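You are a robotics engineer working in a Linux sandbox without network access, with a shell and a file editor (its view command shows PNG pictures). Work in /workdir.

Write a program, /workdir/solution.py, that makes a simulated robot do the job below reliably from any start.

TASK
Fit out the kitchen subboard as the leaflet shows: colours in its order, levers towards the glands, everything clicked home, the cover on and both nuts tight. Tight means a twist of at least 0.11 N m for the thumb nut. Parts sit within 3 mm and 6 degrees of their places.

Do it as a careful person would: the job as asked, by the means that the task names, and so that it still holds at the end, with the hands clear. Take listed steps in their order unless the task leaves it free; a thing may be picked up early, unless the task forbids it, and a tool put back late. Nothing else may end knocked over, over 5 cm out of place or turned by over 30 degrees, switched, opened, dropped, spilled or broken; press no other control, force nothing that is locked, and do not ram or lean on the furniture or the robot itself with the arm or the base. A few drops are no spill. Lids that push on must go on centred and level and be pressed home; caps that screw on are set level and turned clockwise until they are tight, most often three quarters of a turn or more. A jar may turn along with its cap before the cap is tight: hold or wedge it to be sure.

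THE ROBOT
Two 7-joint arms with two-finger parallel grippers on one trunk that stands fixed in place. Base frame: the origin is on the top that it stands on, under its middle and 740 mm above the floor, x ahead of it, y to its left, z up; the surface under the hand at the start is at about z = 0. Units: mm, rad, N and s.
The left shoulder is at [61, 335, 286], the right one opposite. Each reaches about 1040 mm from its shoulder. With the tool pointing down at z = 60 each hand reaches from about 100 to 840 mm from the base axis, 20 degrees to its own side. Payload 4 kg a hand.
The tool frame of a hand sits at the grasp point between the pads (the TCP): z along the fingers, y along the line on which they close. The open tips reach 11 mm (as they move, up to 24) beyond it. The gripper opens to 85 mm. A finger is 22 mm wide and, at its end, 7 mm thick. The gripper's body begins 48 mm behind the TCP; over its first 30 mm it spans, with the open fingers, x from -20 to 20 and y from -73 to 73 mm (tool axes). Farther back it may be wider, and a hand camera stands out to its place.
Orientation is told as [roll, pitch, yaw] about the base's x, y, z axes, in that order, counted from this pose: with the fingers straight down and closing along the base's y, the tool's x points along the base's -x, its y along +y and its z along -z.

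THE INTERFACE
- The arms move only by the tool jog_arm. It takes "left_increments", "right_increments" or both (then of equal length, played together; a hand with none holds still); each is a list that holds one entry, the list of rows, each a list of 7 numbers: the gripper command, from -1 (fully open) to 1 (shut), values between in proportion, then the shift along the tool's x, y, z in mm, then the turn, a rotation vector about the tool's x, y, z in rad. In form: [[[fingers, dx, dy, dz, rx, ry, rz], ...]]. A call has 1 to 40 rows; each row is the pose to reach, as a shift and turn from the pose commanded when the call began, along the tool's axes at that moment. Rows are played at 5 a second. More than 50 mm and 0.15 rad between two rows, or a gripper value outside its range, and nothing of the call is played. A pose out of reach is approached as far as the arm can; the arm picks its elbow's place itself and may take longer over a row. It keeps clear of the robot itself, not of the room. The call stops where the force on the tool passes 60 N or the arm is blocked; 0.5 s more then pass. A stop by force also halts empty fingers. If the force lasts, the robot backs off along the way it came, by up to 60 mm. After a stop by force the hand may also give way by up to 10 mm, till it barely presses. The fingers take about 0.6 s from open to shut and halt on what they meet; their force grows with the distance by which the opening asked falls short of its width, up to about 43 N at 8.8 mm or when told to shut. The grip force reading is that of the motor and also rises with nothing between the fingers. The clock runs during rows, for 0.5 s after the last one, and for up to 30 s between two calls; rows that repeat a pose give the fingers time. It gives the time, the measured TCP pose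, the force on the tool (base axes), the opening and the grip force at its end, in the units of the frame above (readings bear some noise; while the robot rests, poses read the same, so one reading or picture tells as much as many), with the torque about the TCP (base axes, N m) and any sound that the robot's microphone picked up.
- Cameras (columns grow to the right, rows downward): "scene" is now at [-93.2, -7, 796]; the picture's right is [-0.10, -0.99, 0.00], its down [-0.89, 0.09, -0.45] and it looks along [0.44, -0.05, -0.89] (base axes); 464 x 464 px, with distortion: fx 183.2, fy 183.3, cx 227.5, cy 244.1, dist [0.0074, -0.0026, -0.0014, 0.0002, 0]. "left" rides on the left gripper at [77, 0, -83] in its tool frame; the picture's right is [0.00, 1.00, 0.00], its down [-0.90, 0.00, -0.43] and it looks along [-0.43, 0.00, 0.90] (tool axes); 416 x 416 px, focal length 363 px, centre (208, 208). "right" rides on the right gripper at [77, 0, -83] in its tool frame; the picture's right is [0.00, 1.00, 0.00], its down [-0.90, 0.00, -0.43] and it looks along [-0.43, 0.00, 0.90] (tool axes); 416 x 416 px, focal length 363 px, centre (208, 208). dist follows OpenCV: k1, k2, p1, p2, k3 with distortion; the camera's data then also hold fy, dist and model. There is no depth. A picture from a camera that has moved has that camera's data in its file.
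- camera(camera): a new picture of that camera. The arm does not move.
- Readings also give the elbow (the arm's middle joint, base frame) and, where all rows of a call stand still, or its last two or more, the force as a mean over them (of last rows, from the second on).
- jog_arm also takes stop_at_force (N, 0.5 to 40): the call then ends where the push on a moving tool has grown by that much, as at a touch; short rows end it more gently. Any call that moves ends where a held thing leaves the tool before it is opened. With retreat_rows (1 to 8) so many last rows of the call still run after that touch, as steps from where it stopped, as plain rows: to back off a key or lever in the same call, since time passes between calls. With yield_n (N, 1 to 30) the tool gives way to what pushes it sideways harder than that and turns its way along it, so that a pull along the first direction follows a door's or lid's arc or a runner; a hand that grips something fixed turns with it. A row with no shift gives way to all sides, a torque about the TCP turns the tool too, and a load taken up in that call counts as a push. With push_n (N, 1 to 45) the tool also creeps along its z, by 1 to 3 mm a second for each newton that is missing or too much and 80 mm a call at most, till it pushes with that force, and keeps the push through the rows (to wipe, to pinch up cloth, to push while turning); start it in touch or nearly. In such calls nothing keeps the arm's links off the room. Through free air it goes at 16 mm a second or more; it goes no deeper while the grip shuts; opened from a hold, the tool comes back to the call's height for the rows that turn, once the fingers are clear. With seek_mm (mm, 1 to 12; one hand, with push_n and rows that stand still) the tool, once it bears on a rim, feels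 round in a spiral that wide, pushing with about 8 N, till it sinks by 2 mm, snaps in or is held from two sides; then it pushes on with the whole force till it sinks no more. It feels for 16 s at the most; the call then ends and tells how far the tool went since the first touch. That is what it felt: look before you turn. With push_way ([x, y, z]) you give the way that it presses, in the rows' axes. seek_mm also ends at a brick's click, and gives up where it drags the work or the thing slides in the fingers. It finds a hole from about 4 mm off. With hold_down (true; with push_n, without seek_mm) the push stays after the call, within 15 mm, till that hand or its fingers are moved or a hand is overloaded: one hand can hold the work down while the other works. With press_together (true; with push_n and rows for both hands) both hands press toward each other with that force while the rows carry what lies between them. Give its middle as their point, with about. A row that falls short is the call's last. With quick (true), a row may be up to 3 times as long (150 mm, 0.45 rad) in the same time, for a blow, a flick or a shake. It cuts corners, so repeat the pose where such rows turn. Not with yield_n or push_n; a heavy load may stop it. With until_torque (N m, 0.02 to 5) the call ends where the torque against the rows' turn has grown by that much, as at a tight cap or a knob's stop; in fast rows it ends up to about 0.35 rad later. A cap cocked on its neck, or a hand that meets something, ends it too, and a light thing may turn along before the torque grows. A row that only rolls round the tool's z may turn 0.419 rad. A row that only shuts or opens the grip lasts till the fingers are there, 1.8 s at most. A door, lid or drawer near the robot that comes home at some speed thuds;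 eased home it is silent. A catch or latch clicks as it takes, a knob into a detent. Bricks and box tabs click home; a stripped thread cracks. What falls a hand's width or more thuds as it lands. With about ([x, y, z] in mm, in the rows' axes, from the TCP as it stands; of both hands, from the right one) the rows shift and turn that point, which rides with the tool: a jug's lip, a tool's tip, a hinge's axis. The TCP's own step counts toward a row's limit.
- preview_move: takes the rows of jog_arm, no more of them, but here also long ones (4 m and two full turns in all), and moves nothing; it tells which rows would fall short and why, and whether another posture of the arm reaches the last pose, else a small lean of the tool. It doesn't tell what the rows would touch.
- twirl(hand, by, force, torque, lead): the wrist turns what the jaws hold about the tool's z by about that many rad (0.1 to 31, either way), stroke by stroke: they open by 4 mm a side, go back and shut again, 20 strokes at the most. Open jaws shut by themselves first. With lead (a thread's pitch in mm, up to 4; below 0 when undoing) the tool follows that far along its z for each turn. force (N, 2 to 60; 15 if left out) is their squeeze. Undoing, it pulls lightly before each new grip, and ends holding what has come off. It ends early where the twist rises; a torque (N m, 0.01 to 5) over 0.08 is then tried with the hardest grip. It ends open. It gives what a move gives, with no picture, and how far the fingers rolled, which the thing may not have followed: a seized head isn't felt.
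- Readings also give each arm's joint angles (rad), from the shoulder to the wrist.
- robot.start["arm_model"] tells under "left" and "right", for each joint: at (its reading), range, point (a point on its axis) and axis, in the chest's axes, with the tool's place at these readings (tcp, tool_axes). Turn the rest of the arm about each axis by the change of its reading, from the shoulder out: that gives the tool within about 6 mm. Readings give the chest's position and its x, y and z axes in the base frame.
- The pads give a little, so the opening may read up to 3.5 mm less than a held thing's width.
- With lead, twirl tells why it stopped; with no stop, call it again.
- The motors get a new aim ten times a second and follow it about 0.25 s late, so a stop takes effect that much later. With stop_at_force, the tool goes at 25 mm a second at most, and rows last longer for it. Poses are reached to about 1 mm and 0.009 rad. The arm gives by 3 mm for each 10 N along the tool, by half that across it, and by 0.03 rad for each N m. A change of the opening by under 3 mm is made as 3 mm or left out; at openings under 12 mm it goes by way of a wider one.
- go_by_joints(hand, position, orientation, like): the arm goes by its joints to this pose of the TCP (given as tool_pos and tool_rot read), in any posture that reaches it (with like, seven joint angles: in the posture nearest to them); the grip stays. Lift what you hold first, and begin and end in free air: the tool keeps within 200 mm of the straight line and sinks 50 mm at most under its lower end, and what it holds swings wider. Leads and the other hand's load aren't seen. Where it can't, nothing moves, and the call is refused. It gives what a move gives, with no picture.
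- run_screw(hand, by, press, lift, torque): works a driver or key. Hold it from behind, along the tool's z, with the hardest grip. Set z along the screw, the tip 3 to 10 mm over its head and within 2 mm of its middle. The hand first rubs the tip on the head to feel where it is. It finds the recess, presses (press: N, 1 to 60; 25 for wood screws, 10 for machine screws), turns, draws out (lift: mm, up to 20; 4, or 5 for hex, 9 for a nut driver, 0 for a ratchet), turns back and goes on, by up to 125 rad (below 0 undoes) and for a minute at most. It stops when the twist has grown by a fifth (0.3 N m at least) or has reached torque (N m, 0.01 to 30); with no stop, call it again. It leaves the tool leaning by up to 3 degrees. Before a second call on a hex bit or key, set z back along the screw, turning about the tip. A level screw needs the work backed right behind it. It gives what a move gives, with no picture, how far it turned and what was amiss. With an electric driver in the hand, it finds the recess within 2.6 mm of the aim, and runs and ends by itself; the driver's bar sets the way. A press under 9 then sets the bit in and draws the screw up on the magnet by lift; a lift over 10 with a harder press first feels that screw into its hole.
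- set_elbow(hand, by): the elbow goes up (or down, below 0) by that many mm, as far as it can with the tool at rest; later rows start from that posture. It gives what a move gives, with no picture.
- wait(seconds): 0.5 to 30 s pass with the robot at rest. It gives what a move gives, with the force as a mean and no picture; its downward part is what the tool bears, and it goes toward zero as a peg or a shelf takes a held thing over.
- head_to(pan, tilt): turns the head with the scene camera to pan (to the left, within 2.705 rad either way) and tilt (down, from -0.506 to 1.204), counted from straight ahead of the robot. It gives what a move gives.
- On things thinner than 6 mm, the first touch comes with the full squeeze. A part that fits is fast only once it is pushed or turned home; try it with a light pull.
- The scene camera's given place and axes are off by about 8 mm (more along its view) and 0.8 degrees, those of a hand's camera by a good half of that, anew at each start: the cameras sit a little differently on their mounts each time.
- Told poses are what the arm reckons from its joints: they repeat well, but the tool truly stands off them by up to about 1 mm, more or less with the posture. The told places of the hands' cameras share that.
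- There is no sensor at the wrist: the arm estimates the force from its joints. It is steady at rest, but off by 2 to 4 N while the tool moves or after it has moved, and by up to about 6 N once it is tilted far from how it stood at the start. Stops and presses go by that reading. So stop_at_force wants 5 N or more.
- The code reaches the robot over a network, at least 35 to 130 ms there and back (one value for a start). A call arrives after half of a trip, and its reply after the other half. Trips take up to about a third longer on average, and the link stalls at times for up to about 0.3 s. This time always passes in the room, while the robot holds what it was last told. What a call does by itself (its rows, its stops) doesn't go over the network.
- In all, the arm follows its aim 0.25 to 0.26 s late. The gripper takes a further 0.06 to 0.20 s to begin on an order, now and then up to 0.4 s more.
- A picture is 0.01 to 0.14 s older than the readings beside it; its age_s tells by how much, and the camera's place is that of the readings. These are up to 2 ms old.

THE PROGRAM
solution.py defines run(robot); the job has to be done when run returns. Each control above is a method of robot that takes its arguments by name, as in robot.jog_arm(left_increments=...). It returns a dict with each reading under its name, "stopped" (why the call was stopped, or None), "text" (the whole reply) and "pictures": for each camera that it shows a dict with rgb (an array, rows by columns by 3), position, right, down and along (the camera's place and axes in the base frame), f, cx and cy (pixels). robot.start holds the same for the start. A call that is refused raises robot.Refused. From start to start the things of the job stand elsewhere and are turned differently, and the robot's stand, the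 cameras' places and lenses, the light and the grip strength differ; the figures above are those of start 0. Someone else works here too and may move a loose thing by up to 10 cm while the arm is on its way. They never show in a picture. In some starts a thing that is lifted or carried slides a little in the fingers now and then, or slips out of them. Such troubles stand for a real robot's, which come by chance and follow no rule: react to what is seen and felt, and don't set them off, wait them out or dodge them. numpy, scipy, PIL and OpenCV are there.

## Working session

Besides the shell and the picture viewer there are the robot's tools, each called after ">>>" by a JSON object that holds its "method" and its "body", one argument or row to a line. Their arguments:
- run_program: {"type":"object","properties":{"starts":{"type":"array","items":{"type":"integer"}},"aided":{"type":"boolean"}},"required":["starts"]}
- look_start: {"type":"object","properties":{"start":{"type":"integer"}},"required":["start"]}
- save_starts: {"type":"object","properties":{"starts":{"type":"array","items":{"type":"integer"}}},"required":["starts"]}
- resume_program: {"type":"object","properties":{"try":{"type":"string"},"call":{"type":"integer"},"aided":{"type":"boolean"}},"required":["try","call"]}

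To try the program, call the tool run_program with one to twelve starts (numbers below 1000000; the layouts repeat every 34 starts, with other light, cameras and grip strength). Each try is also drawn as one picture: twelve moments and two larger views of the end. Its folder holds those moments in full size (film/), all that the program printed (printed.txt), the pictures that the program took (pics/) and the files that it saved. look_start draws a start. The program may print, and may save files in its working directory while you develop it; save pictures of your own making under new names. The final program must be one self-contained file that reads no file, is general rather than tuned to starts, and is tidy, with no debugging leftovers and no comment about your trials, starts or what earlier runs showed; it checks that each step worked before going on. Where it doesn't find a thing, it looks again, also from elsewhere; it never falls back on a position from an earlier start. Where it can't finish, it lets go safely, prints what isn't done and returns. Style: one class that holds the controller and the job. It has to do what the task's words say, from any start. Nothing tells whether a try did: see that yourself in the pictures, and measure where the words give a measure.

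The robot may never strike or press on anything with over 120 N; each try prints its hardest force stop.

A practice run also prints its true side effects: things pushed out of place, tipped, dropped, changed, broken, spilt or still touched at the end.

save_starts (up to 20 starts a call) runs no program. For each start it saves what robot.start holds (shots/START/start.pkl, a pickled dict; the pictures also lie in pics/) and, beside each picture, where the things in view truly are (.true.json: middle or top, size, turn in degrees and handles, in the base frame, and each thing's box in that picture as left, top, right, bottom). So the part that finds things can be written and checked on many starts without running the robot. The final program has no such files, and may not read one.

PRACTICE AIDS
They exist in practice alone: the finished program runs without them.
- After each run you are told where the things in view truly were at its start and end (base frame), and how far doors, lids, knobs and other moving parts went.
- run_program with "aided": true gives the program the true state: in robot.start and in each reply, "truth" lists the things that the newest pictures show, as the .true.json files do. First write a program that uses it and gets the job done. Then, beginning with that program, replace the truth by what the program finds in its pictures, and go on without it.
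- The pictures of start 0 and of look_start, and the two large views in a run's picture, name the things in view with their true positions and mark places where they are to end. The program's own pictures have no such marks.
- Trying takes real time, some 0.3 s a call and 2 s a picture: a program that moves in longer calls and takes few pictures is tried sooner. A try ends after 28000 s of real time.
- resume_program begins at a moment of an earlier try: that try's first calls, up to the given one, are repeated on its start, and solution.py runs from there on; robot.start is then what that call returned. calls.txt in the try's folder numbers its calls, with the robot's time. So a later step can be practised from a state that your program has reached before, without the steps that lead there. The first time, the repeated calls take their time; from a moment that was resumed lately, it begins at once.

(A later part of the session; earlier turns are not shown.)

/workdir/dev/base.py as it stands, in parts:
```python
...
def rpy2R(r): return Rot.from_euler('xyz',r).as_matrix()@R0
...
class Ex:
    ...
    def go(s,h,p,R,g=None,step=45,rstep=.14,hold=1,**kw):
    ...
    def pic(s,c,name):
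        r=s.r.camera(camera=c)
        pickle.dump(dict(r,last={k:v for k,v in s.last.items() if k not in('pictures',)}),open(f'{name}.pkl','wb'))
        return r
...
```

```bash
cd /workdir; cat dev/crop.py dev/mont.py dev/m_enc.py dev/m_parts.py dev/m_small.py; sed -n 1,40p dev/ba.py; python3 dev/mont.py 3 600 1 runs/008_start0/p*.pkl
```

```text
import sys,pickle,os
from PIL import Image,ImageDraw
cols=int(sys.argv[1]); S=int(sys.argv[2]); c=int(sys.argv[3]); fs=sys.argv[4:]
rows=(len(fs)+cols-1)//cols
im=Image.new('RGB',(cols*S,rows*S))
import numpy as np
for i,f in enumerate(fs):
    p=list(pickle.load(open(f,'rb'))['pictures'].values())[0]['rgb']
    p=(255*(p/255.)**.7).astype('uint8')
    a=Image.fromarray(p).rotate(180).crop((208-c,208-c,208+c,208+c)).resize((S,S),Image.BICUBIC)
    ImageDraw.Draw(a).text((3,3),os.path.basename(f),fill=(255,255,0))
    im.paste(a,((i%cols)*S,(i//cols)*S))
im.save('/tmp/a.png')
import sys,pickle,glob,os
from PIL import Image,ImageDraw
import numpy as np
def load(f):
    if f.endswith('.pkl'):
        p=pickle.load(open(f,'rb'))
        p=p['pictures'] if 'pictures' in p else p
        if 'rgb' not in p: p=list(p.values())[0]
        return Image.fromarray(p['rgb'])
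    return Image.open(f).convert('RGB')
# usage: mont.py cols size rot files...
cols=int(sys.argv[1]); S=int(sys.argv[2]); rot=int(sys.argv[3]); fs=sys.argv[4:]
rows=(len(fs)+cols-1)//cols
im=Image.new('RGB',(cols*S,rows*S))
for i,f in enumerate(fs):
    a=load(f).rotate(rot); a=a.resize((S,int(S*a.height/a.width)),Image.LANCZOS)
    ImageDraw.Draw(a).text((3,3),os.path.basename(f),fill=(255,255,0))
    im.paste(a,((i%cols)*S,(i//cols)*S))
im.save('/tmp/a.png')
from pfit import *
def enc(p):
    g=type('o',(),p); W,D,H,T=g.W,g.D,g.H,g.T
    S=[box(-W,W,-D,D,0,g.F),box(-W,W,D-T,D,0,H),box(-W,-W+T,-D,D,0,H),box(W-T,W,-D,D,0,H),box(-W,W,-D,-D+T,0,g.NZ)]
    xs=[-W]+[g.NX+g.NP*k+s*g.NW for k in(-1.5,-.5,.5,1.5) for s in(-1,1)]+[W]
    S+=[box(xs[k],xs[k+1],-D,-D+T,0,H) for k in range(0,10,2)]
    S+=[box(-g.RL,g.RL,g.RY+s*g.RO,g.RY+s*g.RI,g.RZ-1,g.RZ,'r') for s in(-1,1)]+[box(-g.RL,g.RL,g.RY-g.RI,g.RY+g.RI,0,g.F+1,'r')]
    S+=[box(g.S0,g.S1,g.RY-g.SY,g.RY+g.SY,g.RZ-3,g.SZ)]
    S+=[box(g.L0,g.L1,g.LA,g.LB,0,g.F+.2,'l')]
    for cx in(g.B1,g.B2):
        y=g.BY
        S+=[box(cx-g.BL,cx+g.BL,y-g.BD,y+g.BD,0,g.BF),box(cx-g.CL,cx+g.CL,y-g.CD,y+g.CD,0,g.BF+.1,'c')]
        for s in(-1,1):
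            S+=[box(cx+s*g.BI,cx+s*g.BL,y-g.BD,y+g.BD,0,g.BH)]+[box(cx+s*g.BG,cx+s*g.BL,y+t*g.BJ,y+t*g.BD,0,g.BH) for t in(-1,1)]
    for x,y in((g.P1X,g.P1Y),(g.P2X,g.P2Y)): S+=[cyl(x,y,g.PR,0,g.PH),cyl(x,y,g.QR,0,g.QH,'r')]
    return S
P=dict(X=328,Y=-100,yaw=-90,W=140,D=90,H=30,T=3,F=3,NZ=12,NX=0,NP=40,NW=11,RL=131,RY=0,RO=17.5,RI=12.5,RZ=10.5,S0=-117,S1=-108.5,SY=22,SZ=40,L0=-108,L1=108,LA=-57,LB=-45,B1=-42,B2=42,BY=62,BL=32,BD=11,BF=14,CL=20,CD=4,BI=28.5,BH=22,BG=13,BJ=7.5,P1X=-118,P1Y=-66,P2X=118,P2Y=66,PR=8,PH=58,QR=3,QH=72)
if __name__=='__main__':
    V=[L('004',n) for n in ['enc%d'%i for i in range(9)]+['det%d'%i for i in range(9)]]+[L('005','enc%d'%i) for i in range(7)]
    cal=['lc%d'%k for k in range(6)]+['rc%d'%k for k in range(6)]+['ro0','ro1','ro2']
    P=fit(enc,P,list(P)+cal,V,radii=(5,4,4,3,3,2,2,1.5,1.5))
    pickle.dump(P,open('/workdir/dev/enc.pk','wb'))
    draw(enc,P,V,[9,14,16,17])
from pfit import *
E=pickle.load(open('enc.pk','rb')); C={k:v for k,v in E.items() if k[:2] in('lc','rc','ro')}
def mod(p):
    g=type('o',(),p); w=g.w
    S=[box(-w,w,-g.l,g.l,g.f,g.s),box(-w,w,-g.n,g.n,g.s-1,g.t),box(-g.lw,g.lw,g.l0,g.l1,g.t,g.lz,'c'),box(-g.cw,g.cw,g.c0,g.c1,g.t-1,g.t+.1,'c'),box(-g.cw,g.cw,g.k0,g.k1,g.t-1,g.t+.1,'k')]
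    for s in(-1,1): S.append(ext([(s*g.fi,g.f),(s*g.fi,g.ch),(s*(g.fi+g.ch),0),(s*(g.l-g.ch),0),(s*g.l,g.ch),(s*g.l,g.f)],-w,w,'a',0))
    return S
P=dict(C,X=375,Y=322,yaw=-90,w=17.8,l=42.5,f=5,s=50,n=22.5,t=68,lw=15,l0=-16,l1=-8,lz=76,cw=16.5,c0=13.5,c1=21,k0=-18,k1=0,fi=18,ch=1.5)
V=[L('004','main%d'%i) for i in range(4)]
fr=[k for k in P if k not in C and k!='ch']
P=fit(mod,P,fr,V,sp=1.5); draw(mod,P,V,[0,1,3],3,600,100,'/tmp/1.png')
Pm={k:v for k,v in P.items() if k[0]!='v'}
# lying safety module
P=dict(Pm,X=243-38*np.cos(np.radians(101)),Y=367-38*np.sin(np.radians(101)),Z=17.8,yaw=101,ry=90)
V=[L('004','saf%d'%i) for i in range(4)]
P=fit(mod,P,['X','Y','yaw'],V,(8,6,4,3),sp=1.5,perview=False);P=fit(mod,P,['X','Y','Z','yaw','w','l','f','s','n','fi','ch','l0','l1','lz'],V,sp=1); draw(mod,P,V,[0,1,3],3,600,100,'/tmp/2.png')
P=dict(Pm,X=139,Y=-32,yaw=-89,w=8.8,lw=6,cw=7.5)
V=[L('005','brk%d'%i) for i in range(4)]
P=fit(mod,P,fr,V,sp=1.5); draw(mod,P,V,[0,1,2],3,600,100,'/tmp/3.png')
cv2.imwrite('/tmp/a.png',np.vstack([cv2.imread('/tmp/%d.png'%i) for i in(1,2,3)]))
from pfit import *
E=pickle.load(open('enc.pk','rb')); C={k:v for k,v in E.items() if k[:2] in('lc','rc','ro')}
def bar(p):
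    g=type('o',(),p); return [box(-g.l,g.l,-g.w,g.w,0,g.h,'c'),box(-g.bl,g.bl,-g.bw,g.bw,g.h,g.t,'b')]
P=dict(C,l=28,w=7,h=12,bl=26,bw=4,t=20,yaw=37,rx=90,Z=7,X=523-10.5*np.sin(np.radians(37)),Y=241+10.5*np.cos(np.radians(37)))
V=[L('004','ebar%d'%i) for i in range(4)]
P=fit(bar,P,['X','Y','yaw'],V,(8,6,4,3),sp=1.5,perview=False);P=fit(bar,P,['X','Y','Z','yaw','l','w','h','bl','bw','t'],V,sp=1); draw(bar,P,V,[0,2,3],3,450,80,'/tmp/1.png')
def brk(p):
    g=type('o',(),p); S=[box(-g.w,g.w,-g.l,g.l,g.f,g.t)]
    for s in(-1,1): S.append(ext([(s*g.fi,g.f),(s*g.fi,g.ch),(s*(g.fi+g.ch),0),(s*(g.fo-g.ch),0),(s*g.fo,g.ch),(s*g.fo,g.f)],-g.w,g.w,'a',0))
    return S
P=dict(C,w=5,l=24,f=5,t=33,fi=18,fo=26,ch=1.5,yaw=102,ry=90,Z=5,X=629-17*np.cos(np.radians(102)),Y=242-17*np.sin(np.radians(102)))
V=[L('004','end%d'%i) for i in (1,2)]
P=fit(brk,P,['X','Y','yaw'],V,(8,6,4,3),sp=1.5,perview=False,ming=1.5);P=fit(brk,P,['X','Y','Z','yaw','l','w','f','t','fi','fo','ch'],V,sp=.7,ming=1.5); draw(brk,P,V,[0,1,1],3,450,80,'/tmp/2.png')
def gl(p):
    g=type('o',(),p); return [box(-g.i,g.i,-g.w,g.w,0,g.h),box(-g.l,g.l,g.g,g.w,0,g.h),box(-g.l,g.l,-g.w,-g.g,0,g.h)]
P=dict(C,X=201,Y=-216,yaw=137,l=14,i=10.8,w=5.5,g=2,h=20)
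V=[L('005','gl%d'%i) for i in (0,2,3)]
P=fit(gl,P,['X','Y','yaw'],V,(8,6,4,3),sp=1,perview=False);P=fit(gl,P,['X','Y','yaw','l','w','i','g','h'],V,sp=.5); draw(gl,P,V,[0,1,2],3,450,55,'/tmp/3.png')
def nut(p):
    g=type('o',(),p); return [cyl(0,0,g.r,g.a,g.h),cyl(0,0,g.i,g.a,g.h+.05,'k'),cyl(0,0,g.b,0,g.a)]
P=dict(C,X=416,Y=-292,r=12.7,a=4,h=16,i=3.2,b=7)
V=[L('005','nut%d'%i) for i in (0,1,2)]
P=fit(nut,P,['X','Y'],V,(12,8,6,4,3),sp=1,perview=False);P=fit(nut,P,['X','Y','r','a','h','i'],V,sp=.5); draw(nut,P,V,[0,1,2],3,450,55,'/tmp/4.png')
cv2.imwrite('/tmp/b.png',np.vstack([cv2.imread('/tmp/%d.png'%i) for i in(1,2,3,4)]))
def cov(p):
    g=type('o',(),p); S=[box(-g.W,g.W,s*g.wy,s*g.D,g.H-3,g.H) for s in(-1,1)]+[box(s*g.wx,s*g.W,-g.D,g.D,g.H-3,g.H) for s in(-1,1)]
    S+=[box(-g.W,g.W,s*(g.D-3),s*g.D,0,g.H) for s in(-1,1)]+[box(s*(g.W-3),s*g.W,-g.D,g.D,0,g.H) for s in(-1,1)]
    S+=[box(-g.rl,g.rl,s*g.r0,s*g.r1,g.H,g.rz) for s in(-1,1)]+[cyl(s*g.hx,s*g.hy,g.hr,g.H-1,g.H+.05,'k') for s in(-1,1)]
    return S
P=dict(C,X=398,Y=-449,yaw=4,W=140,D=90,H=30,wx=109,wy=23.5,rl=30,r0=48,r1=58,rz=46,hx=116,hy=64,hr=4)
V=[L('005',n) for n in ['cov%d'%i for i in range(5)]+['covd0','covd1']]
P=fit(cov,P,[k for k in P if k not in C],V,(6,5,4,3,2,2,1.5),sp=2); draw(cov,P,V,[0,2,5,6],2,700,208,'/tmp/c.png')
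import sys,glob;sys.path.insert(0,'/workdir/dev')
from base import *
from scipy.optimize import least_squares
def loadv(f):
    d=pickle.load(open(f,'rb')); h=list(d['pictures'])[0]; p=d['pictures'][h]; l=d['last']
    R=rpy2R(l[h+'_tool_rot']); t=np.array(l[h+'_tool_pos'])
    Rc=Rot.from_matrix(np.array([p['right'],p['down'],p['along']]).T).as_matrix()
    return dict(name=f.split('/')[-1][:-4],rgb=p['rgb'],h=h,Rc=Rc,tc=np.array(p['position']),Rt=R,tt=t,q=l[h+'_joint angles'])
CR=Rot.from_matrix(CAMR).as_matrix()
if __name__=='__main__':
  for run in ['004','005']:
    V=[loadv(f) for f in sorted(glob.glob(f'/workdir/runs/{run}_start0/*.pkl'))]
    sift=cv2.SIFT_create(contrastThreshold=.02)
    for v in V:
        g=cv2.resize(cv2.cvtColor(v['rgb'],cv2.COLOR_RGB2GRAY),None,fx=2,fy=2,interpolation=cv2.INTER_CUBIC)
        m=np.full(g.shape,255,np.uint8); m[560:,:200]=0; m[560:,630:]=0
        k,d=sift.detectAndCompute(g,m); v['k']=(np.array([a.pt for a in k])-.25+.5)/2; v['d']=d
    M=[]
    for i in range(len(V)):
        for j in range(i):
            for a,b in cv2.BFMatcher().knnMatch(V[i]['d'],V[j]['d'],k=2):
                if a.distance<.65*b.distance: M.append((i,j,*V[i]['k'][a.queryIdx],*V[j]['k'][a.trainIdx]))
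    M=np.array(M); I=M[:,0].astype(int);J=M[:,1].astype(int)
    def ray(uv): return np.c_[(uv-208)/363,np.ones(len(uv))]
    def res(x,mode):
        dR=rv(x[3:6]/300)
        if mode==0: R=np.array([v['Rc']@dR for v in V]); t=np.array([v['tc']+v['Rc']@x[:3] for v in V])
        else: R=np.array([v['Rt']@CR@dR for v in V]); t=np.array([v['tt']+v['Rt']@(CAMP+CR@x[:3]) for v in V])
        a=np.einsum('nij,nj->ni',R[I],ray(M[:,2:4])); b=np.einsum('nij,nj->ni',R[J],ray(M[:,4:6]))
        n=np.cross(a,b); n/=np.linalg.norm(n,axis=1)[:,None]
        return ((t[I]-t[J])*n).sum(1)
    for mode in (0,1):
        x=np.zeros(6)
        for sc in (5,2,.7): x=least_squares(lambda x:np.r_[res(x,mode),x/10],x,loss='cauchy',f_scale=sc).x
        r=res(x,mode); print(run,mode,x,len(r),(abs(r)<3).sum(),np.median(abs(r[abs(r)<3])))
```

View /tmp/a.png

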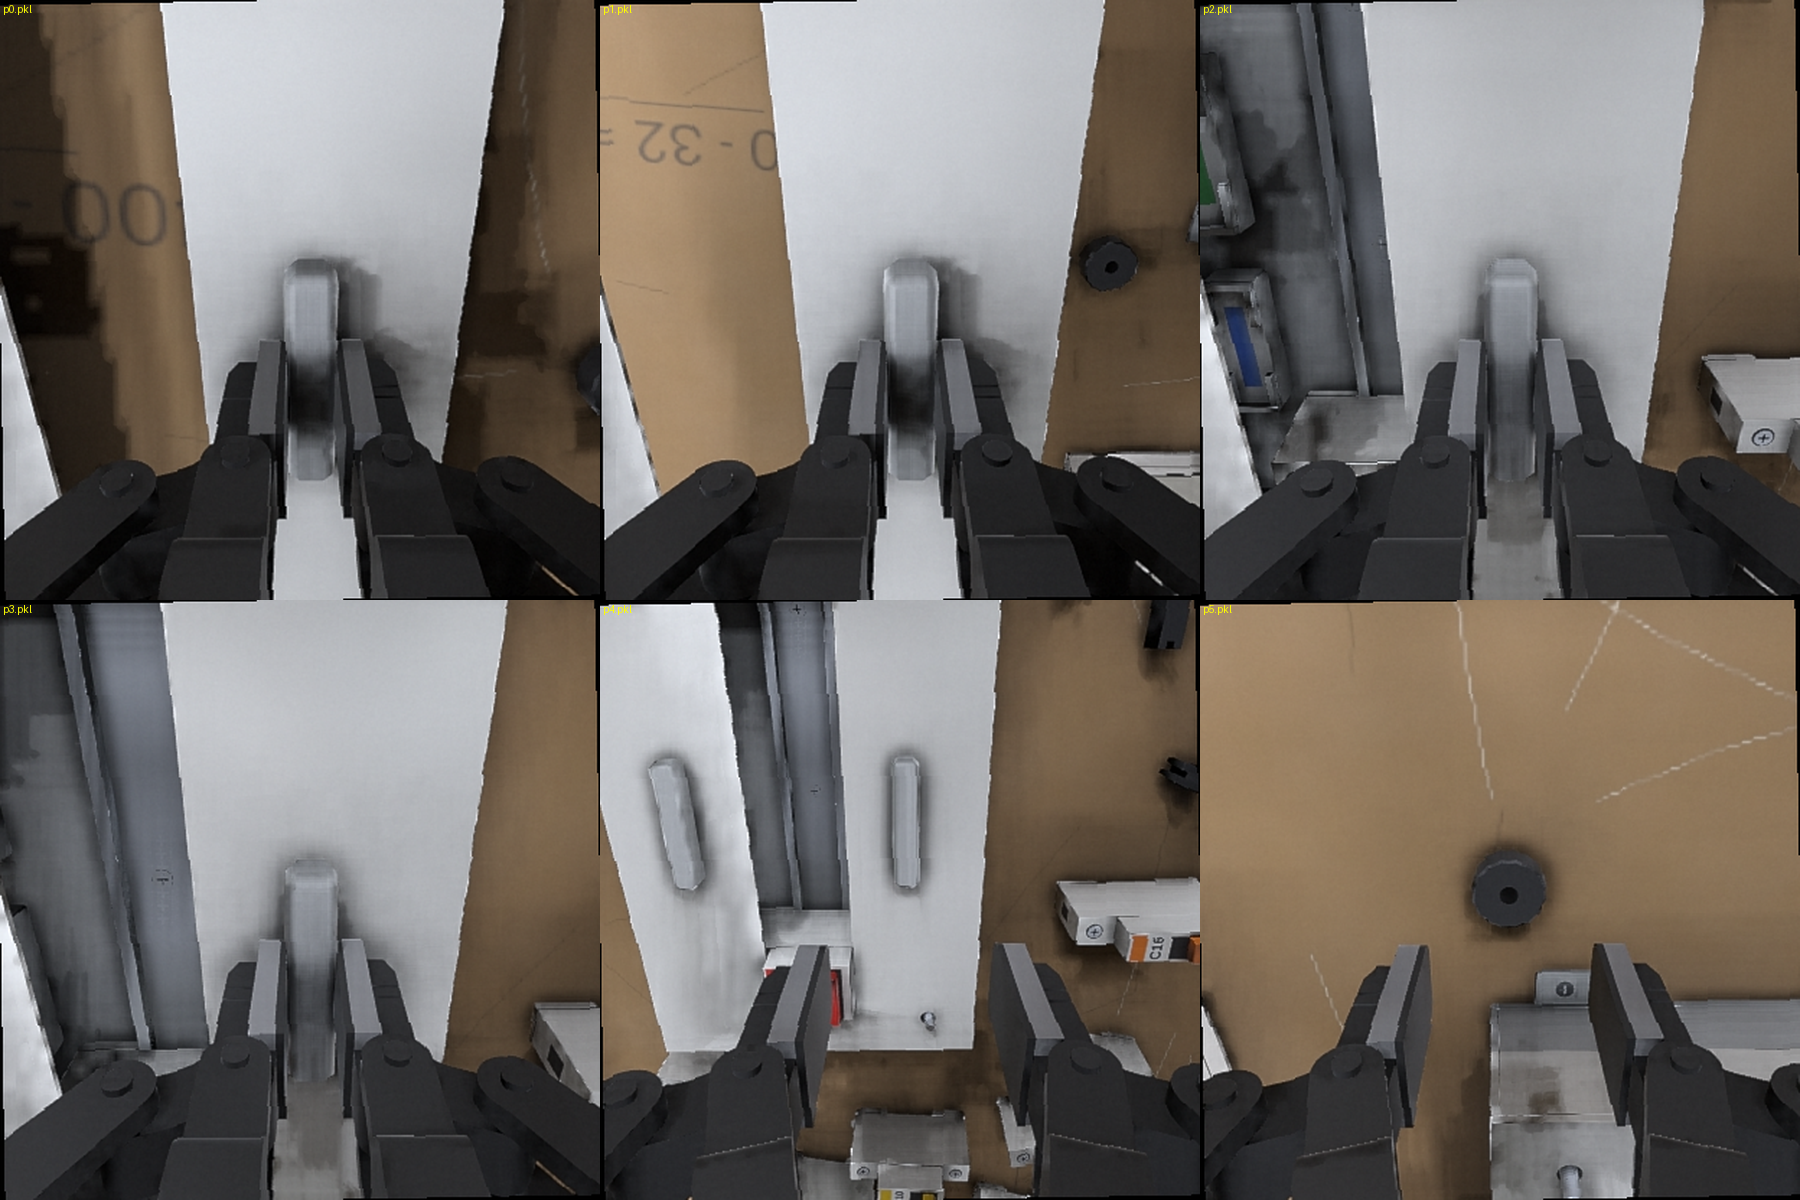

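View /workdir/runs/008_start0/film.png

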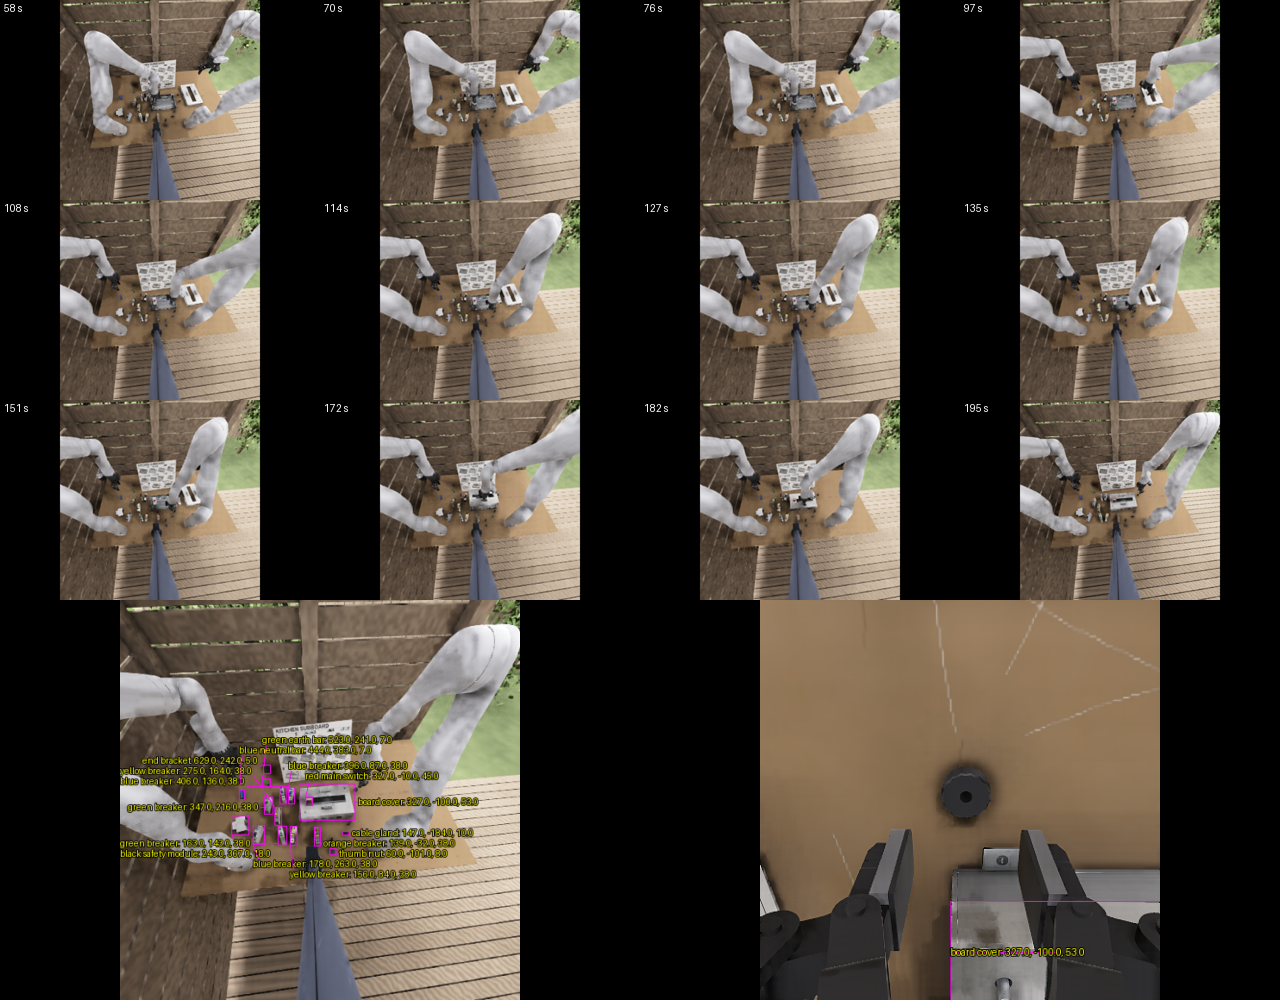

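```bash
cd /workdir
cat > dev/e2.py <<'EOF'
def run(robot):
    e=Ex(robot); h='right'; e.g['right']=1-2*40/85; e.g['left']=-.4
    def T(r,h):
        e.last=r; print('   ',r['clock'],r[h+'_tool_pos'],r[h+'_tool_rot'],r[h+'_wrist_force'],r[h+'_ft_torque'],r[h+'_gripper_width'],r['stopped'],{k:v for k,v in r.items() if k not in robot.start and 'mean' not in k and 'allow' not in k and k!='truth' and 'stopped' not in k})
    def J(h,rows,**kw): T(robot.jog_arm(**{h+'_increments':[[[float(x) for x in r] for r in rows]]},**kw),h)
    def TR(n): print([ t for t in robot.camera(camera=h)['truth'] if n in t['name']])
    TR('nut')
    R=rpy2R([0,0,np.pi/2]); n=np.array([409.5,-298,0])
    e.go(h,n+[0,0,28.5],R,step=20,hold=2)
    e.go(h,n+[0,0,28.5],R,g=1,hold=3); e.pic(h,'p0')
    e.go(h,n+[0,0,130],R)
    t=np.array([390.8,-216,0])
    e.go(h,t+[0,0,130],R)
    e.go(h,t+[0,0,106],R,step=10,hold=2); TR('nut'); e.pic(h,'p1')
    J(h,[[1,0,0,k*1,0,0,0] for k in range(1,20)],stop_at_force=6); TR('nut')
    J(h,[[1,0,0,0,0,0,0]]*5,push_n=8); TR('nut')
    r=robot.twirl(hand=h,by=31,force=15,torque=.16,lead=1.0); T(r,h); print(r['text'])
    TR('nut'); e.pic(h,'p2')
    r=robot.twirl(hand=h,by=31,force=15,torque=.16,lead=1.0); T(r,h); print(r['text'])
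    TR('nut'); e.pic(h,'p3')
EOF
cat dev/base.py dev/e2.py > solution.py
```

```text
(no output)
```

>>> {"method": "resume_program", "body": {
  "try": "runs/008_start0",
  "call": 139,
  "aided": true
}}

```text
start 0: the program ran to its end; ended at 341 s after 19 calls; force stops 0; side effects: none; picture: runs/009_start0/film.png
truly, at the start (base frame, mm): cable gland middle [147.0, -184.0, 10.0], turned -92.0 degrees; board cover middle [398.0, -449.0, 23.0], turned 4.0 degrees; red main switch middle [375.0, 322.0, 38.0], turned -90.0 degrees; black safety module middle [243.0, 367.0, 18.0], turned 101.0 degrees; green breaker middle [347.0, 216.0, 38.0], turned -102.0 degrees; green breaker middle [163.0, 143.0, 38.0], turned -78.0 degrees; blue breaker middle [396.0, 87.0, 38.0], turned -99.0 degrees; blue breaker middle [178.0, 263.0, 38.0], turned -108.0 degrees; blue breaker middle [406.0, 136.0, 38.0], turned -80.0 degrees; orange breaker middle [139.0, -32.0, 38.0], turned -89.0 degrees; yellow breaker middle [275.0, 164.0, 38.0], turned -93.0 degrees; yellow breaker middle [156.0, 84.0, 38.0], turned -102.0 degrees; end bracket middle [629.0, 242.0, 5.0], turned 102.0 degrees; blue neutral bar middle [444.0, 383.0, 7.0], turned -169.0 degrees; green earth bar middle [523.0, 241.0, 7.0], turned 37.0 degrees; thumb nut middle [60.0, -101.0, 8.0], turned 38.0 degrees
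truly, at the end (base frame, mm): cable gland middle [147.0, -184.0, 10.0], turned -92.0 degrees; board cover middle [327.0, -100.0, 53.0], turned 90.0 degrees; red main switch middle [327.0, -10.0, 45.0], turned -90.0 degrees; black safety module middle [243.0, 367.0, 18.0], turned 101.0 degrees; green breaker middle [347.0, 216.0, 38.0], turned -102.0 degrees; green breaker middle [163.0, 143.0, 38.0], turned -78.0 degrees; blue breaker middle [396.0, 87.0, 38.0], turned -99.0 degrees; blue breaker middle [178.0, 263.0, 38.0], turned -108.0 degrees; blue breaker middle [406.0, 136.0, 38.0], turned -80.0 degrees; orange breaker middle [139.0, -32.0, 38.0], turned -89.0 degrees; yellow breaker middle [275.0, 164.0, 38.0], turned -93.0 degrees; yellow breaker middle [156.0, 84.0, 38.0], turned -102.0 degrees; end bracket middle [629.0, 242.0, 5.0], turned 102.0 degrees; blue neutral bar middle [444.0, 383.0, 7.0], turned -169.0 degrees; green earth bar middle [523.0, 241.0, 7.0], turned 37.0 degrees; thumb nut middle [60.0, -101.0, 8.0], turned 38.0 degrees
.4 [390.4, -216.9, 95.9] [0.0, 0.002, 1.567] [-1.1, -2.7, 8.3] [-0.05, 0.03, 0.01] 24.8 None {}
[{'name': 'thumb nut', 'centre': [60.0, -101.0, 8.0], 'size': [26.0, 25.0, 16.0], 'yaw': 38.0, 'tilt': 0, 'foot_top_z': [0.0, 16.0]}]
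    268.9 [390.5, -216.3, 94.0] [0.01, 0.002, -0.534] [1.6, 0.3, -1.0] [0.03, 0.33, -0.03] 37.6 None {'fingers rolled': 14.661, 'strokes': 6}
clock: 268.9
left_tool_pos: [400.1, 300.0, 250.0]
left_tool_rot: [0.002, -0.003, -1.573]
left_wrist_force: [0.2, -0.5, -0.3]
left_mean force: [0.25, -0.49, -0.23]
left_ft_torque: [-0.09, -0.15, -0.28]
left_gripper_width: 62.5
left_grip_force: 0.0
left_joint angles: [-0.014, 0.148, -0.108, 1.894, 0.014, 1.098, -1.67]
left_elbow: [121.0, 336.0, 701.9]
right_tool_pos: [390.5, -216.3, 94.0]
right_tool_rot: [0.01, 0.002, -0.534]
right_wrist_force: [1.6, 0.3, -1.0]
right_mean force: [1.6, 0.27, -0.98]
right_ft_torque: [0.03, 0.33, -0.03]
right_gripper_width: 37.6
right_grip_force: 0.1
right_joint angles: [1.127, 0.703, 1.197, 2.162, -0.892, 0.904, -3.058]
right_elbow: [187.0, -84.0, 602.9]
chest position: [-0.0, -0.1, 285.9]
chest axes: [[1.0, 0.0, 0.0], [0.0, 1.0, 0.0], [0.0, 0.0, 1.0]]
head pan, tilt: [-0.105, 1.108]
fingers rolled: 14.661
strokes: 6
[{'name': 'thumb nut', 'centre': [60.0, -101.0, 8.0], 'size': [26.0, 25.0, 16.0], 'yaw': 38.0, 'tilt': 0, 'foot_top_z': [0.0, 16.0]}]
    340.8 [390.5, -215.6, 91.1] [-0.002, -0.007, -0.543] [1.8, 0.0, -0.9] [0.1, 0.22, 0.0] 37.6 None {'fingers rolled': 15.708, 'strokes': 6}
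clock: 340.8
left_tool_pos: [400.1, 300.0, 250.0]
left_tool_rot: [0.002, -0.003, -1.573]
left_wrist_force: [0.3, -0.5, -0.1]
left_mean force: [0.31, -0.52, -0.14]
left_ft_torque: [-0.09, -0.13, -0.3]
left_gripper_width: 62.5
left_grip_force: 0.0
left_joint angles: [-0.014, 0.148, -0.108, 1.894, 0.014, 1.098, -1.67]
left_elbow: [121.0, 336.0, 701.9]
right_tool_pos: [390.5, -215.6, 91.1]
right_tool_rot: [-0.002, -0.007, -0.543]
right_wrist_force: [1.8, 0.0, -0.9]
right_mean force: [1.76, 0.14, -0.92]
right_ft_torque: [0.1, 0.22, 0.0]
right_gripper_width: 37.6
right_grip_force: 0.1
right_joint angles: [1.154, 0.737, 1.229, 2.161, -0.913, 0.922, -3.054]
right_elbow: [185.0, -71.0, 592.9]
chest position: [-0.0, -0.1, 285.9]
chest axes: [[1.0, 0.0, 0.0], [0.0, 1.0, 0.0], [0.0, 0.0, 1.0]]
head pan, tilt: [-0.105, 1.108]
fingers rolled: 15.708
strokes: 6
[{'name': 'thumb nut', 'centre': [60.0, -101.0, 8.0], 'size': [26.0, 25.0, 16.0], 'yaw': 38.0, 'tilt': 0, 'foot_top_z': [0.0, 16.0]}]
```

```bash
cd /workdir; grep -v "^left_\|^right_\|^chest\|^head" runs/009_start0/printed.txt | cut -c1-330; cat runs/009_start0/calls.txt | tail -20; python3 dev/mont.py 4 450 0 runs/009_start0/p*.pkl
```

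```text
[{'name': 'thumb nut', 'centre': [60.0, -101.0, 8.0], 'size': [26.0, 25.0, 16.0], 'yaw': 38.0, 'tilt': 0, 'foot_top_z': [0.0, 16.0]}]
go right [ 409.5 -298.    28.5] err [ 0.2  0.2 -0.1] 0.002 None t 196.5 F [1.3, -1.8, 0.2] w 40.3 0.0 {}
go right [ 409.5 -298.    28.5] err [0.3 0.2 0.1] 0.007 None t 197.9 F [1.5, -1.0, 0.5] w 24.8 43.2 {}
go right [ 409.5 -298.   130. ] err [-0.5 -0.3  0.8] 0.008 None t 199.5 F [-0.3, -2.0, -0.9] w 24.8 43.0 {}
go right [ 390.8 -216.   130. ] err [ 0.1 -0.1 -0.6] 0.003 None t 200.7 F [0.9, 0.4, 0.5] w 24.8 42.4 {}
go right [ 390.8 -216.   106. ] err [-0.2 -0.3  0. ] 0.003 None t 202.3 F [0.2, 0.6, -0.4] w 24.8 42.3 {}
[{'name': 'thumb nut', 'centre': [60.0, -101.0, 8.0], 'size': [26.0, 25.0, 16.0], 'yaw': 38.0, 'tilt': 0, 'foot_top_z': [0.0, 16.0]}]
    205.7 [390.3, -217.0, 95.9] [-0.002, 0.0, 1.569] [0.6, 0.1, 0.9] [-0.03, -0.02, 0.0] 24.8 stopped in row 13 (right hand): the force on the tool changed by as much as was asked; the commanded pose now lies on the row's line, as far along as the tool got {}
[{'name': 'thumb nut', 'centre': [60.0, -101.0, 8.0], 'size': [26.0, 25.0, 16.0], 'yaw': 38.0, 'tilt': 0, 'foot_top_z': [0.0, 16.0]}]
    207.4 [390.4, -216.9, 95.9] [0.0, 0.002, 1.567] [-1.1, -2.7, 8.3] [-0.05, 0.03, 0.01] 24.8 None {}
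[{'name': 'thumb nut', 'centre': [60.0, -101.0, 8.0], 'size': [26.0, 25.0, 16.0], 'yaw': 38.0, 'tilt': 0, 'foot_top_z': [0.0, 16.0]}]
    268.9 [390.5, -216.3, 94.0] [0.01, 0.002, -0.534] [1.6, 0.3, -1.0] [0.03, 0.33, -0.03] 37.6 None {'fingers rolled': 14.661, 'strokes': 6}
clock: 268.9
fingers rolled: 14.661
strokes: 6
[{'name': 'thumb nut', 'centre': [60.0, -101.0, 8.0], 'size': [26.0, 25.0, 16.0], 'yaw': 38.0, 'tilt': 0, 'foot_top_z': [0.0, 16.0]}]
    340.8 [390.5, -215.6, 91.1] [-0.002, -0.007, -0.543] [1.8, 0.0, -0.9] [0.1, 0.22, 0.0] 37.6 None {'fingers rolled': 15.708, 'strokes': 6}
clock: 340.8
fingers rolled: 15.708
strokes: 6
[{'name': 'thumb nut', 'centre': [60.0, -101.0, 8.0], 'size': [26.0, 25.0, 16.0], 'yaw': 38.0, 'tilt': 0, 'foot_top_z': [0.0, 16.0]}]
139 194.6 s camera
140 194.7 s camera
141 196.5 s jog_arm
142 197.9 s jog_arm
143 198.1 s camera
144 199.5 s jog_arm
145 200.7 s jog_arm
146 202.3 s jog_arm
147 202.4 s camera
148 202.5 s camera
149 205.7 s jog_arm
150 205.8 s camera
151 207.4 s jog_arm
152 207.5 s camera
153 268.9 s twirl
154 269.0 s camera
155 269.1 s camera
156 340.8 s twirl
157 340.9 s camera
158 341.0 s camera
```

View /tmp/a.png

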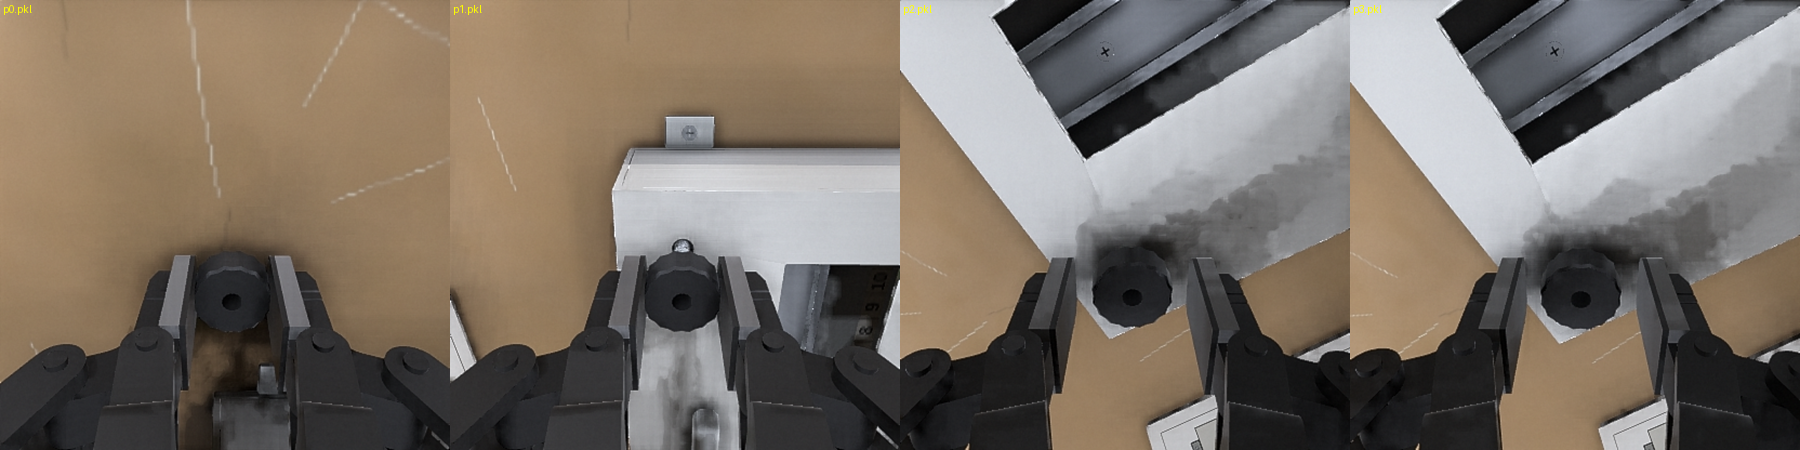

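```bash
cd /workdir; cat > dev/e2.py <<'EOF'
def run(robot):
    e=Ex(robot) if 'right_tool_pos' in robot.start else None; h='right'
    def T(r,h):
        print('   ',r['clock'],r[h+'_tool_pos'],r[h+'_tool_rot'],r[h+'_wrist_force'],r[h+'_ft_torque'],r[h+'_gripper_width'],r['stopped'],{k:v for k,v in r.items() if k not in robot.start and 'left' not in k and 'right' not in k and 'chest' not in k and k not in('truth','text') and 'stopped' not in k})
    def J(h,rows,**kw): T(robot.jog_arm(**{h+'_increments':[[[float(x) for x in r] for r in rows]]},**kw),h)
    def TR(n): print([ t for t in robot.camera(camera=h)['truth'] if n in t['name']])
    for i in range(3):
        r=robot.twirl(hand=h,by=31,force=15,torque=.16,lead=1.0); T(r,h); print(r['text'][-300:])
        pickle.dump(robot.camera(camera=h),open('p%d.pkl'%i,'wb'))
        if r['stopped']: break
EOF
cat dev/base.py dev/e2.py > solution.py
```

```text
(no output)
```

>>> {"method": "resume_program", "body": {
  "try": "runs/009_start0",
  "call": 156,
  "aided": true
}}

```text
start 0: the program ran to its end; ended at 391 s after 2 calls; force stops 0; side effects: none; picture: runs/010_start0/film.png
truly, at the start (base frame, mm): cable gland middle [147.0, -184.0, 10.0], turned -92.0 degrees; board cover middle [398.0, -449.0, 23.0], turned 4.0 degrees; red main switch middle [375.0, 322.0, 38.0], turned -90.0 degrees; black safety module middle [243.0, 367.0, 18.0], turned 101.0 degrees; green breaker middle [347.0, 216.0, 38.0], turned -102.0 degrees; green breaker middle [163.0, 143.0, 38.0], turned -78.0 degrees; blue breaker middle [396.0, 87.0, 38.0], turned -99.0 degrees; blue breaker middle [178.0, 263.0, 38.0], turned -108.0 degrees; blue breaker middle [406.0, 136.0, 38.0], turned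 -80.0 degrees; orange breaker middle [139.0, -32.0, 38.0], turned -89.0 degrees; yellow breaker middle [275.0, 164.0, 38.0], turned -93.0 degrees; yellow breaker middle [156.0, 84.0, 38.0], turned -102.0 degrees; end bracket middle [629.0, 242.0, 5.0], turned 102.0 degrees; blue neutral bar middle [444.0, 383.0, 7.0], turned -169.0 degrees; green earth bar middle [523.0, 241.0, 7.0], turned 37.0 degrees; thumb nut middle [60.0, -101.0, 8.0], turned 38.0 degrees
truly, at the end (base frame, mm): cable gland middle [239.0, -163.0, 20.0], turned 90.0 degrees; cable gland middle [147.0, -184.0, 10.0], turned -92.0 degrees; board cover middle [327.0, -100.0, 53.0], turned 90.0 degrees; red main switch middle [327.0, -10.0, 45.0], turned -90.0 degrees; black safety module middle [243.0, 367.0, 18.0], turned 101.0 degrees; green breaker middle [347.0, 216.0, 38.0], turned -102.0 degrees; green breaker middle [163.0, 143.0, 38.0], turned -78.0 degrees; blue breaker middle [396.0, 87.0, 38.0], turned -99.0 degrees; blue breaker middle [178.0, 263.0, 38.0], turned -108.0 degrees; blue breaker middle [406.0, 136.0, 38.0], turned -80.0 degrees; orange breaker middle [139.0, -32.0, 38.0], turned -89.0 degrees; yellow breaker middle [275.0, 164.0, 38.0], turned -93.0 degrees; yellow breaker middle [156.0, 84.0, 38.0], turned -102.0 degrees; end bracket middle [629.0, 242.0, 5.0], turned 102.0 degrees; blue neutral bar middle [444.0, 383.0, 7.0], turned -169.0 degrees; green earth bar middle [523.0, 241.0, 7.0], turned 37.0 degrees
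    391.0 [390.3, -215.8, 89.9] [0.014, 0.019, 2.649] [-0.2, -0.5, -1.2] [0.18, -0.08, -0.07] 37.6 the twist at the wrist rose to the torque asked for {}
, 0.291, 2.142, -0.192, 0.569, -0.639]
right_elbow: [219.0, -234.9, 663.8]
chest position: [-0.0, -0.1, 285.9]
chest axes: [[1.0, 0.0, 0.0], [0.0, 1.0, 0.0], [0.0, 0.0, 1.0]]
head pan, tilt: [-0.105, 1.108]
fingers rolled: 7.243
strokes: 5
stopped: the twist at the wrist rose to the torque asked for
```

```bash
cd /workdir; cat runs/010_start0/printed.txt | cut -c1-400
```

```text
    391.0 [390.3, -215.8, 89.9] [0.014, 0.019, 2.649] [-0.2, -0.5, -1.2] [0.18, -0.08, -0.07] 37.6 the twist at the wrist rose to the torque asked for {}
, 0.291, 2.142, -0.192, 0.569, -0.639]
right_elbow: [219.0, -234.9, 663.8]
chest position: [-0.0, -0.1, 285.9]
chest axes: [[1.0, 0.0, 0.0], [0.0, 1.0, 0.0], [0.0, 0.0, 1.0]]
head pan, tilt: [-0.105, 1.108]
fingers rolled: 7.243
strokes: 5
stopped: the twist at the wrist rose to the torque asked for
```

```bash
cd /workdir; tail -3 runs/010_start0/calls.txt; cat > dev/e2.py <<'EOF'
def run(robot):
    h='right'
    def T(r,h):
        print('   ',r['clock'],r[h+'_tool_pos'],r[h+'_tool_rot'],r[h+'_wrist_force'],r[h+'_ft_torque'],r[h+'_gripper_width'],r['stopped'],r.get('heard'),r.get('fingers rolled'),r.get('strokes'))
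    def J(h,rows,**kw): T(robot.jog_arm(**{h+'_increments':[[[float(x) for x in r] for r in rows]]},**kw),h)
    J(h,[[1,0,0,0,0,0,0]]*4)
    for i in range(14): J(h,[[1,0,0,0,0,0,.03],[1,0,0,0,0,0,.06],[1,0,0,0,0,0,.06]])
    J(h,[[.1,0,0,0,0,0,0]]*4)
    for t in (.3,.5,.8):
        r=robot.twirl(hand=h,by=6,force=15,torque=t,lead=1.0); T(r,h)
EOF
cat dev/base.py dev/e2.py > solution.py
```

```text
156 340.8 s twirl
157 391.0 s twirl
158 391.1 s camera
```

>>> {"method": "resume_program", "body": {
  "try": "runs/010_start0",
  "call": 157,
  "aided": true
}}

```text
start 0: the program ran to its end; ended at 485 s after 19 calls; force stops 0; side effects: none; picture: runs/011_start0/film.png
truly, at the start (base frame, mm): cable gland middle [147.0, -184.0, 10.0], turned -92.0 degrees; board cover middle [398.0, -449.0, 23.0], turned 4.0 degrees; red main switch middle [375.0, 322.0, 38.0], turned -90.0 degrees; black safety module middle [243.0, 367.0, 18.0], turned 101.0 degrees; green breaker middle [347.0, 216.0, 38.0], turned -102.0 degrees; green breaker middle [163.0, 143.0, 38.0], turned -78.0 degrees; blue breaker middle [396.0, 87.0, 38.0], turned -99.0 degrees; blue breaker middle [178.0, 263.0, 38.0], turned -108.0 degrees; blue breaker middle [406.0, 136.0, 38.0], turned -80.0 degrees; orange breaker middle [139.0, -32.0, 38.0], turned -89.0 degrees; yellow breaker middle [275.0, 164.0, 38.0], turned -93.0 degrees; yellow breaker middle [156.0, 84.0, 38.0], turned -102.0 degrees; end bracket middle [629.0, 242.0, 5.0], turned 102.0 degrees; blue neutral bar middle [444.0, 383.0, 7.0], turned -169.0 degrees; green earth bar middle [523.0, 241.0, 7.0], turned 37.0 degrees; thumb nut middle [60.0, -101.0, 8.0], turned 38.0 degrees
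truly, at the end (base frame, mm): cable gland middle [147.0, -184.0, 10.0], turned -92.0 degrees; board cover middle [327.0, -100.0, 53.0], turned 90.0 degrees; red main switch middle [327.0, -10.0, 45.0], turned -90.0 degrees; black safety module middle [243.0, 367.0, 18.0], turned 101.0 degrees; green breaker middle [347.0, 216.0, 38.0], turned -102.0 degrees; green breaker middle [163.0, 143.0, 38.0], turned -78.0 degrees; blue breaker middle [396.0, 87.0, 38.0], turned -99.0 degrees; blue breaker middle [178.0, 263.0, 38.0], turned -108.0 degrees; blue breaker middle [406.0, 136.0, 38.0], turned -80.0 degrees; orange breaker middle [139.0, -32.0, 38.0], turned -89.0 degrees; yellow breaker middle [275.0, 164.0, 38.0], turned -93.0 degrees; yellow breaker middle [156.0, 84.0, 38.0], turned -102.0 degrees; end bracket middle [629.0, 242.0, 5.0], turned 102.0 degrees; blue neutral bar middle [444.0, 383.0, 7.0], turned -169.0 degrees; green earth bar middle [523.0, 241.0, 7.0], turned 37.0 degrees; thumb nut middle [60.0, -101.0, 8.0], turned 38.0 degrees
    392.6 [390.1, -215.7, 89.7] [0.012, 0.019, 2.651] [-0.5, -1.0, -0.5] [0.4, -0.39, 0.08] 25.6 None None None None
    393.8 [390.1, -215.7, 89.7] [0.01, 0.02, 2.597] [-0.2, 0.9, -0.2] [-0.29, 0.15, -0.02] 25.6 None None None None
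    395.0 [390.1, -215.7, 89.7] [0.009, 0.02, 2.536] [1.1, -0.1, -0.7] [-0.3, 0.04, 0.21] 25.6 None None None None
    396.2 [390.1, -215.7, 89.6] [0.008, 0.019, 2.473] [1.2, 0.1, 1.4] [-0.2, 0.55, 0.08] 25.9 None None None None
    397.4 [390.1, -215.8, 89.6] [0.007, 0.019, 2.416] [1.5, -0.6, -0.7] [-0.1, 0.36, 0.07] 25.9 None None None None
    398.8 [390.1, -215.8, 89.6] [0.007, 0.019, 2.358] [0.8, -1.0, -0.9] [0.31, -0.12, 0.26] 25.9 None None None None
    400.0 [390.1, -215.7, 89.6] [0.007, 0.021, 2.299] [1.7, -0.5, 1.7] [-0.03, 0.64, 0.15] 25.9 None None None None
    401.2 [390.1, -215.7, 89.6] [0.005, 0.021, 2.238] [0.0, -1.3, -0.6] [0.28, -0.15, 0.22] 25.9 None None None None
    402.4 [389.9, -215.5, 89.5] [0.005, 0.019, 2.178] [1.5, -0.9, 2.2] [-0.02, 0.62, 0.1] 25.9 None None None None
    403.6 [390.0, -215.6, 89.5] [0.004, 0.019, 2.121] [1.6, -1.2, -0.2] [0.04, -0.07, 0.19] 25.9 None None None None
    404.8 [389.9, -215.4, 89.5] [0.003, 0.019, 2.058] [-1.3, 0.1, 1.6] [0.06, -0.1, 0.12] 25.9 None None None None
    406.1 [389.9, -215.5, 89.5] [-0.002, 0.021, 1.995] [0.8, -1.4, -0.5] [0.12, 0.22, 0.2] 25.6 None None None None
    407.2 [389.9, -215.4, 89.5] [-0.002, 0.019, 1.934] [0.8, -1.4, 0.7] [0.21, -0.06, 0.0] 25.6 None None None None
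    408.4 [390.0, -214.9, 90.0] [-0.002, 0.026, 1.873] [1.1, -1.3, 0.0] [0.18, 0.05, -0.11] 25.2 None None None None
    409.7 [390.0, -214.9, 90.0] [-0.002, 0.025, 1.814] [1.0, 0.3, -1.4] [0.11, -0.14, 0.34] 24.8 None None None None
    411.3 [389.9, -216.2, 89.7] [-0.002, 0.025, 1.814] [1.0, 0.2, -1.8] [-0.01, 0.12, -0.1] 38.9 None None None None
    422.4 [390.2, -216.0, 89.7] [-0.003, 0.017, 1.794] [-0.8, -0.8, -1.0] [0.07, -0.09, 0.09] 37.6 the twist at the wrist rose to the torque asked for None 0.017 2
    434.0 [390.3, -215.6, 89.7] [-0.002, 0.016, 1.703] [2.2, -0.3, -1.3] [0.06, 0.32, -0.13] 37.6 the twist at the wrist rose to the torque asked for None 0.017 2
    485.2 [390.8, -215.2, 89.4] [-0.003, 0.009, 1.077] [1.4, 0.2, -1.1] [0.1, 0.14, 0.04] 37.6 it turns too hard, or the strokes slip, at about 0.70 N m None 3.491 7
```

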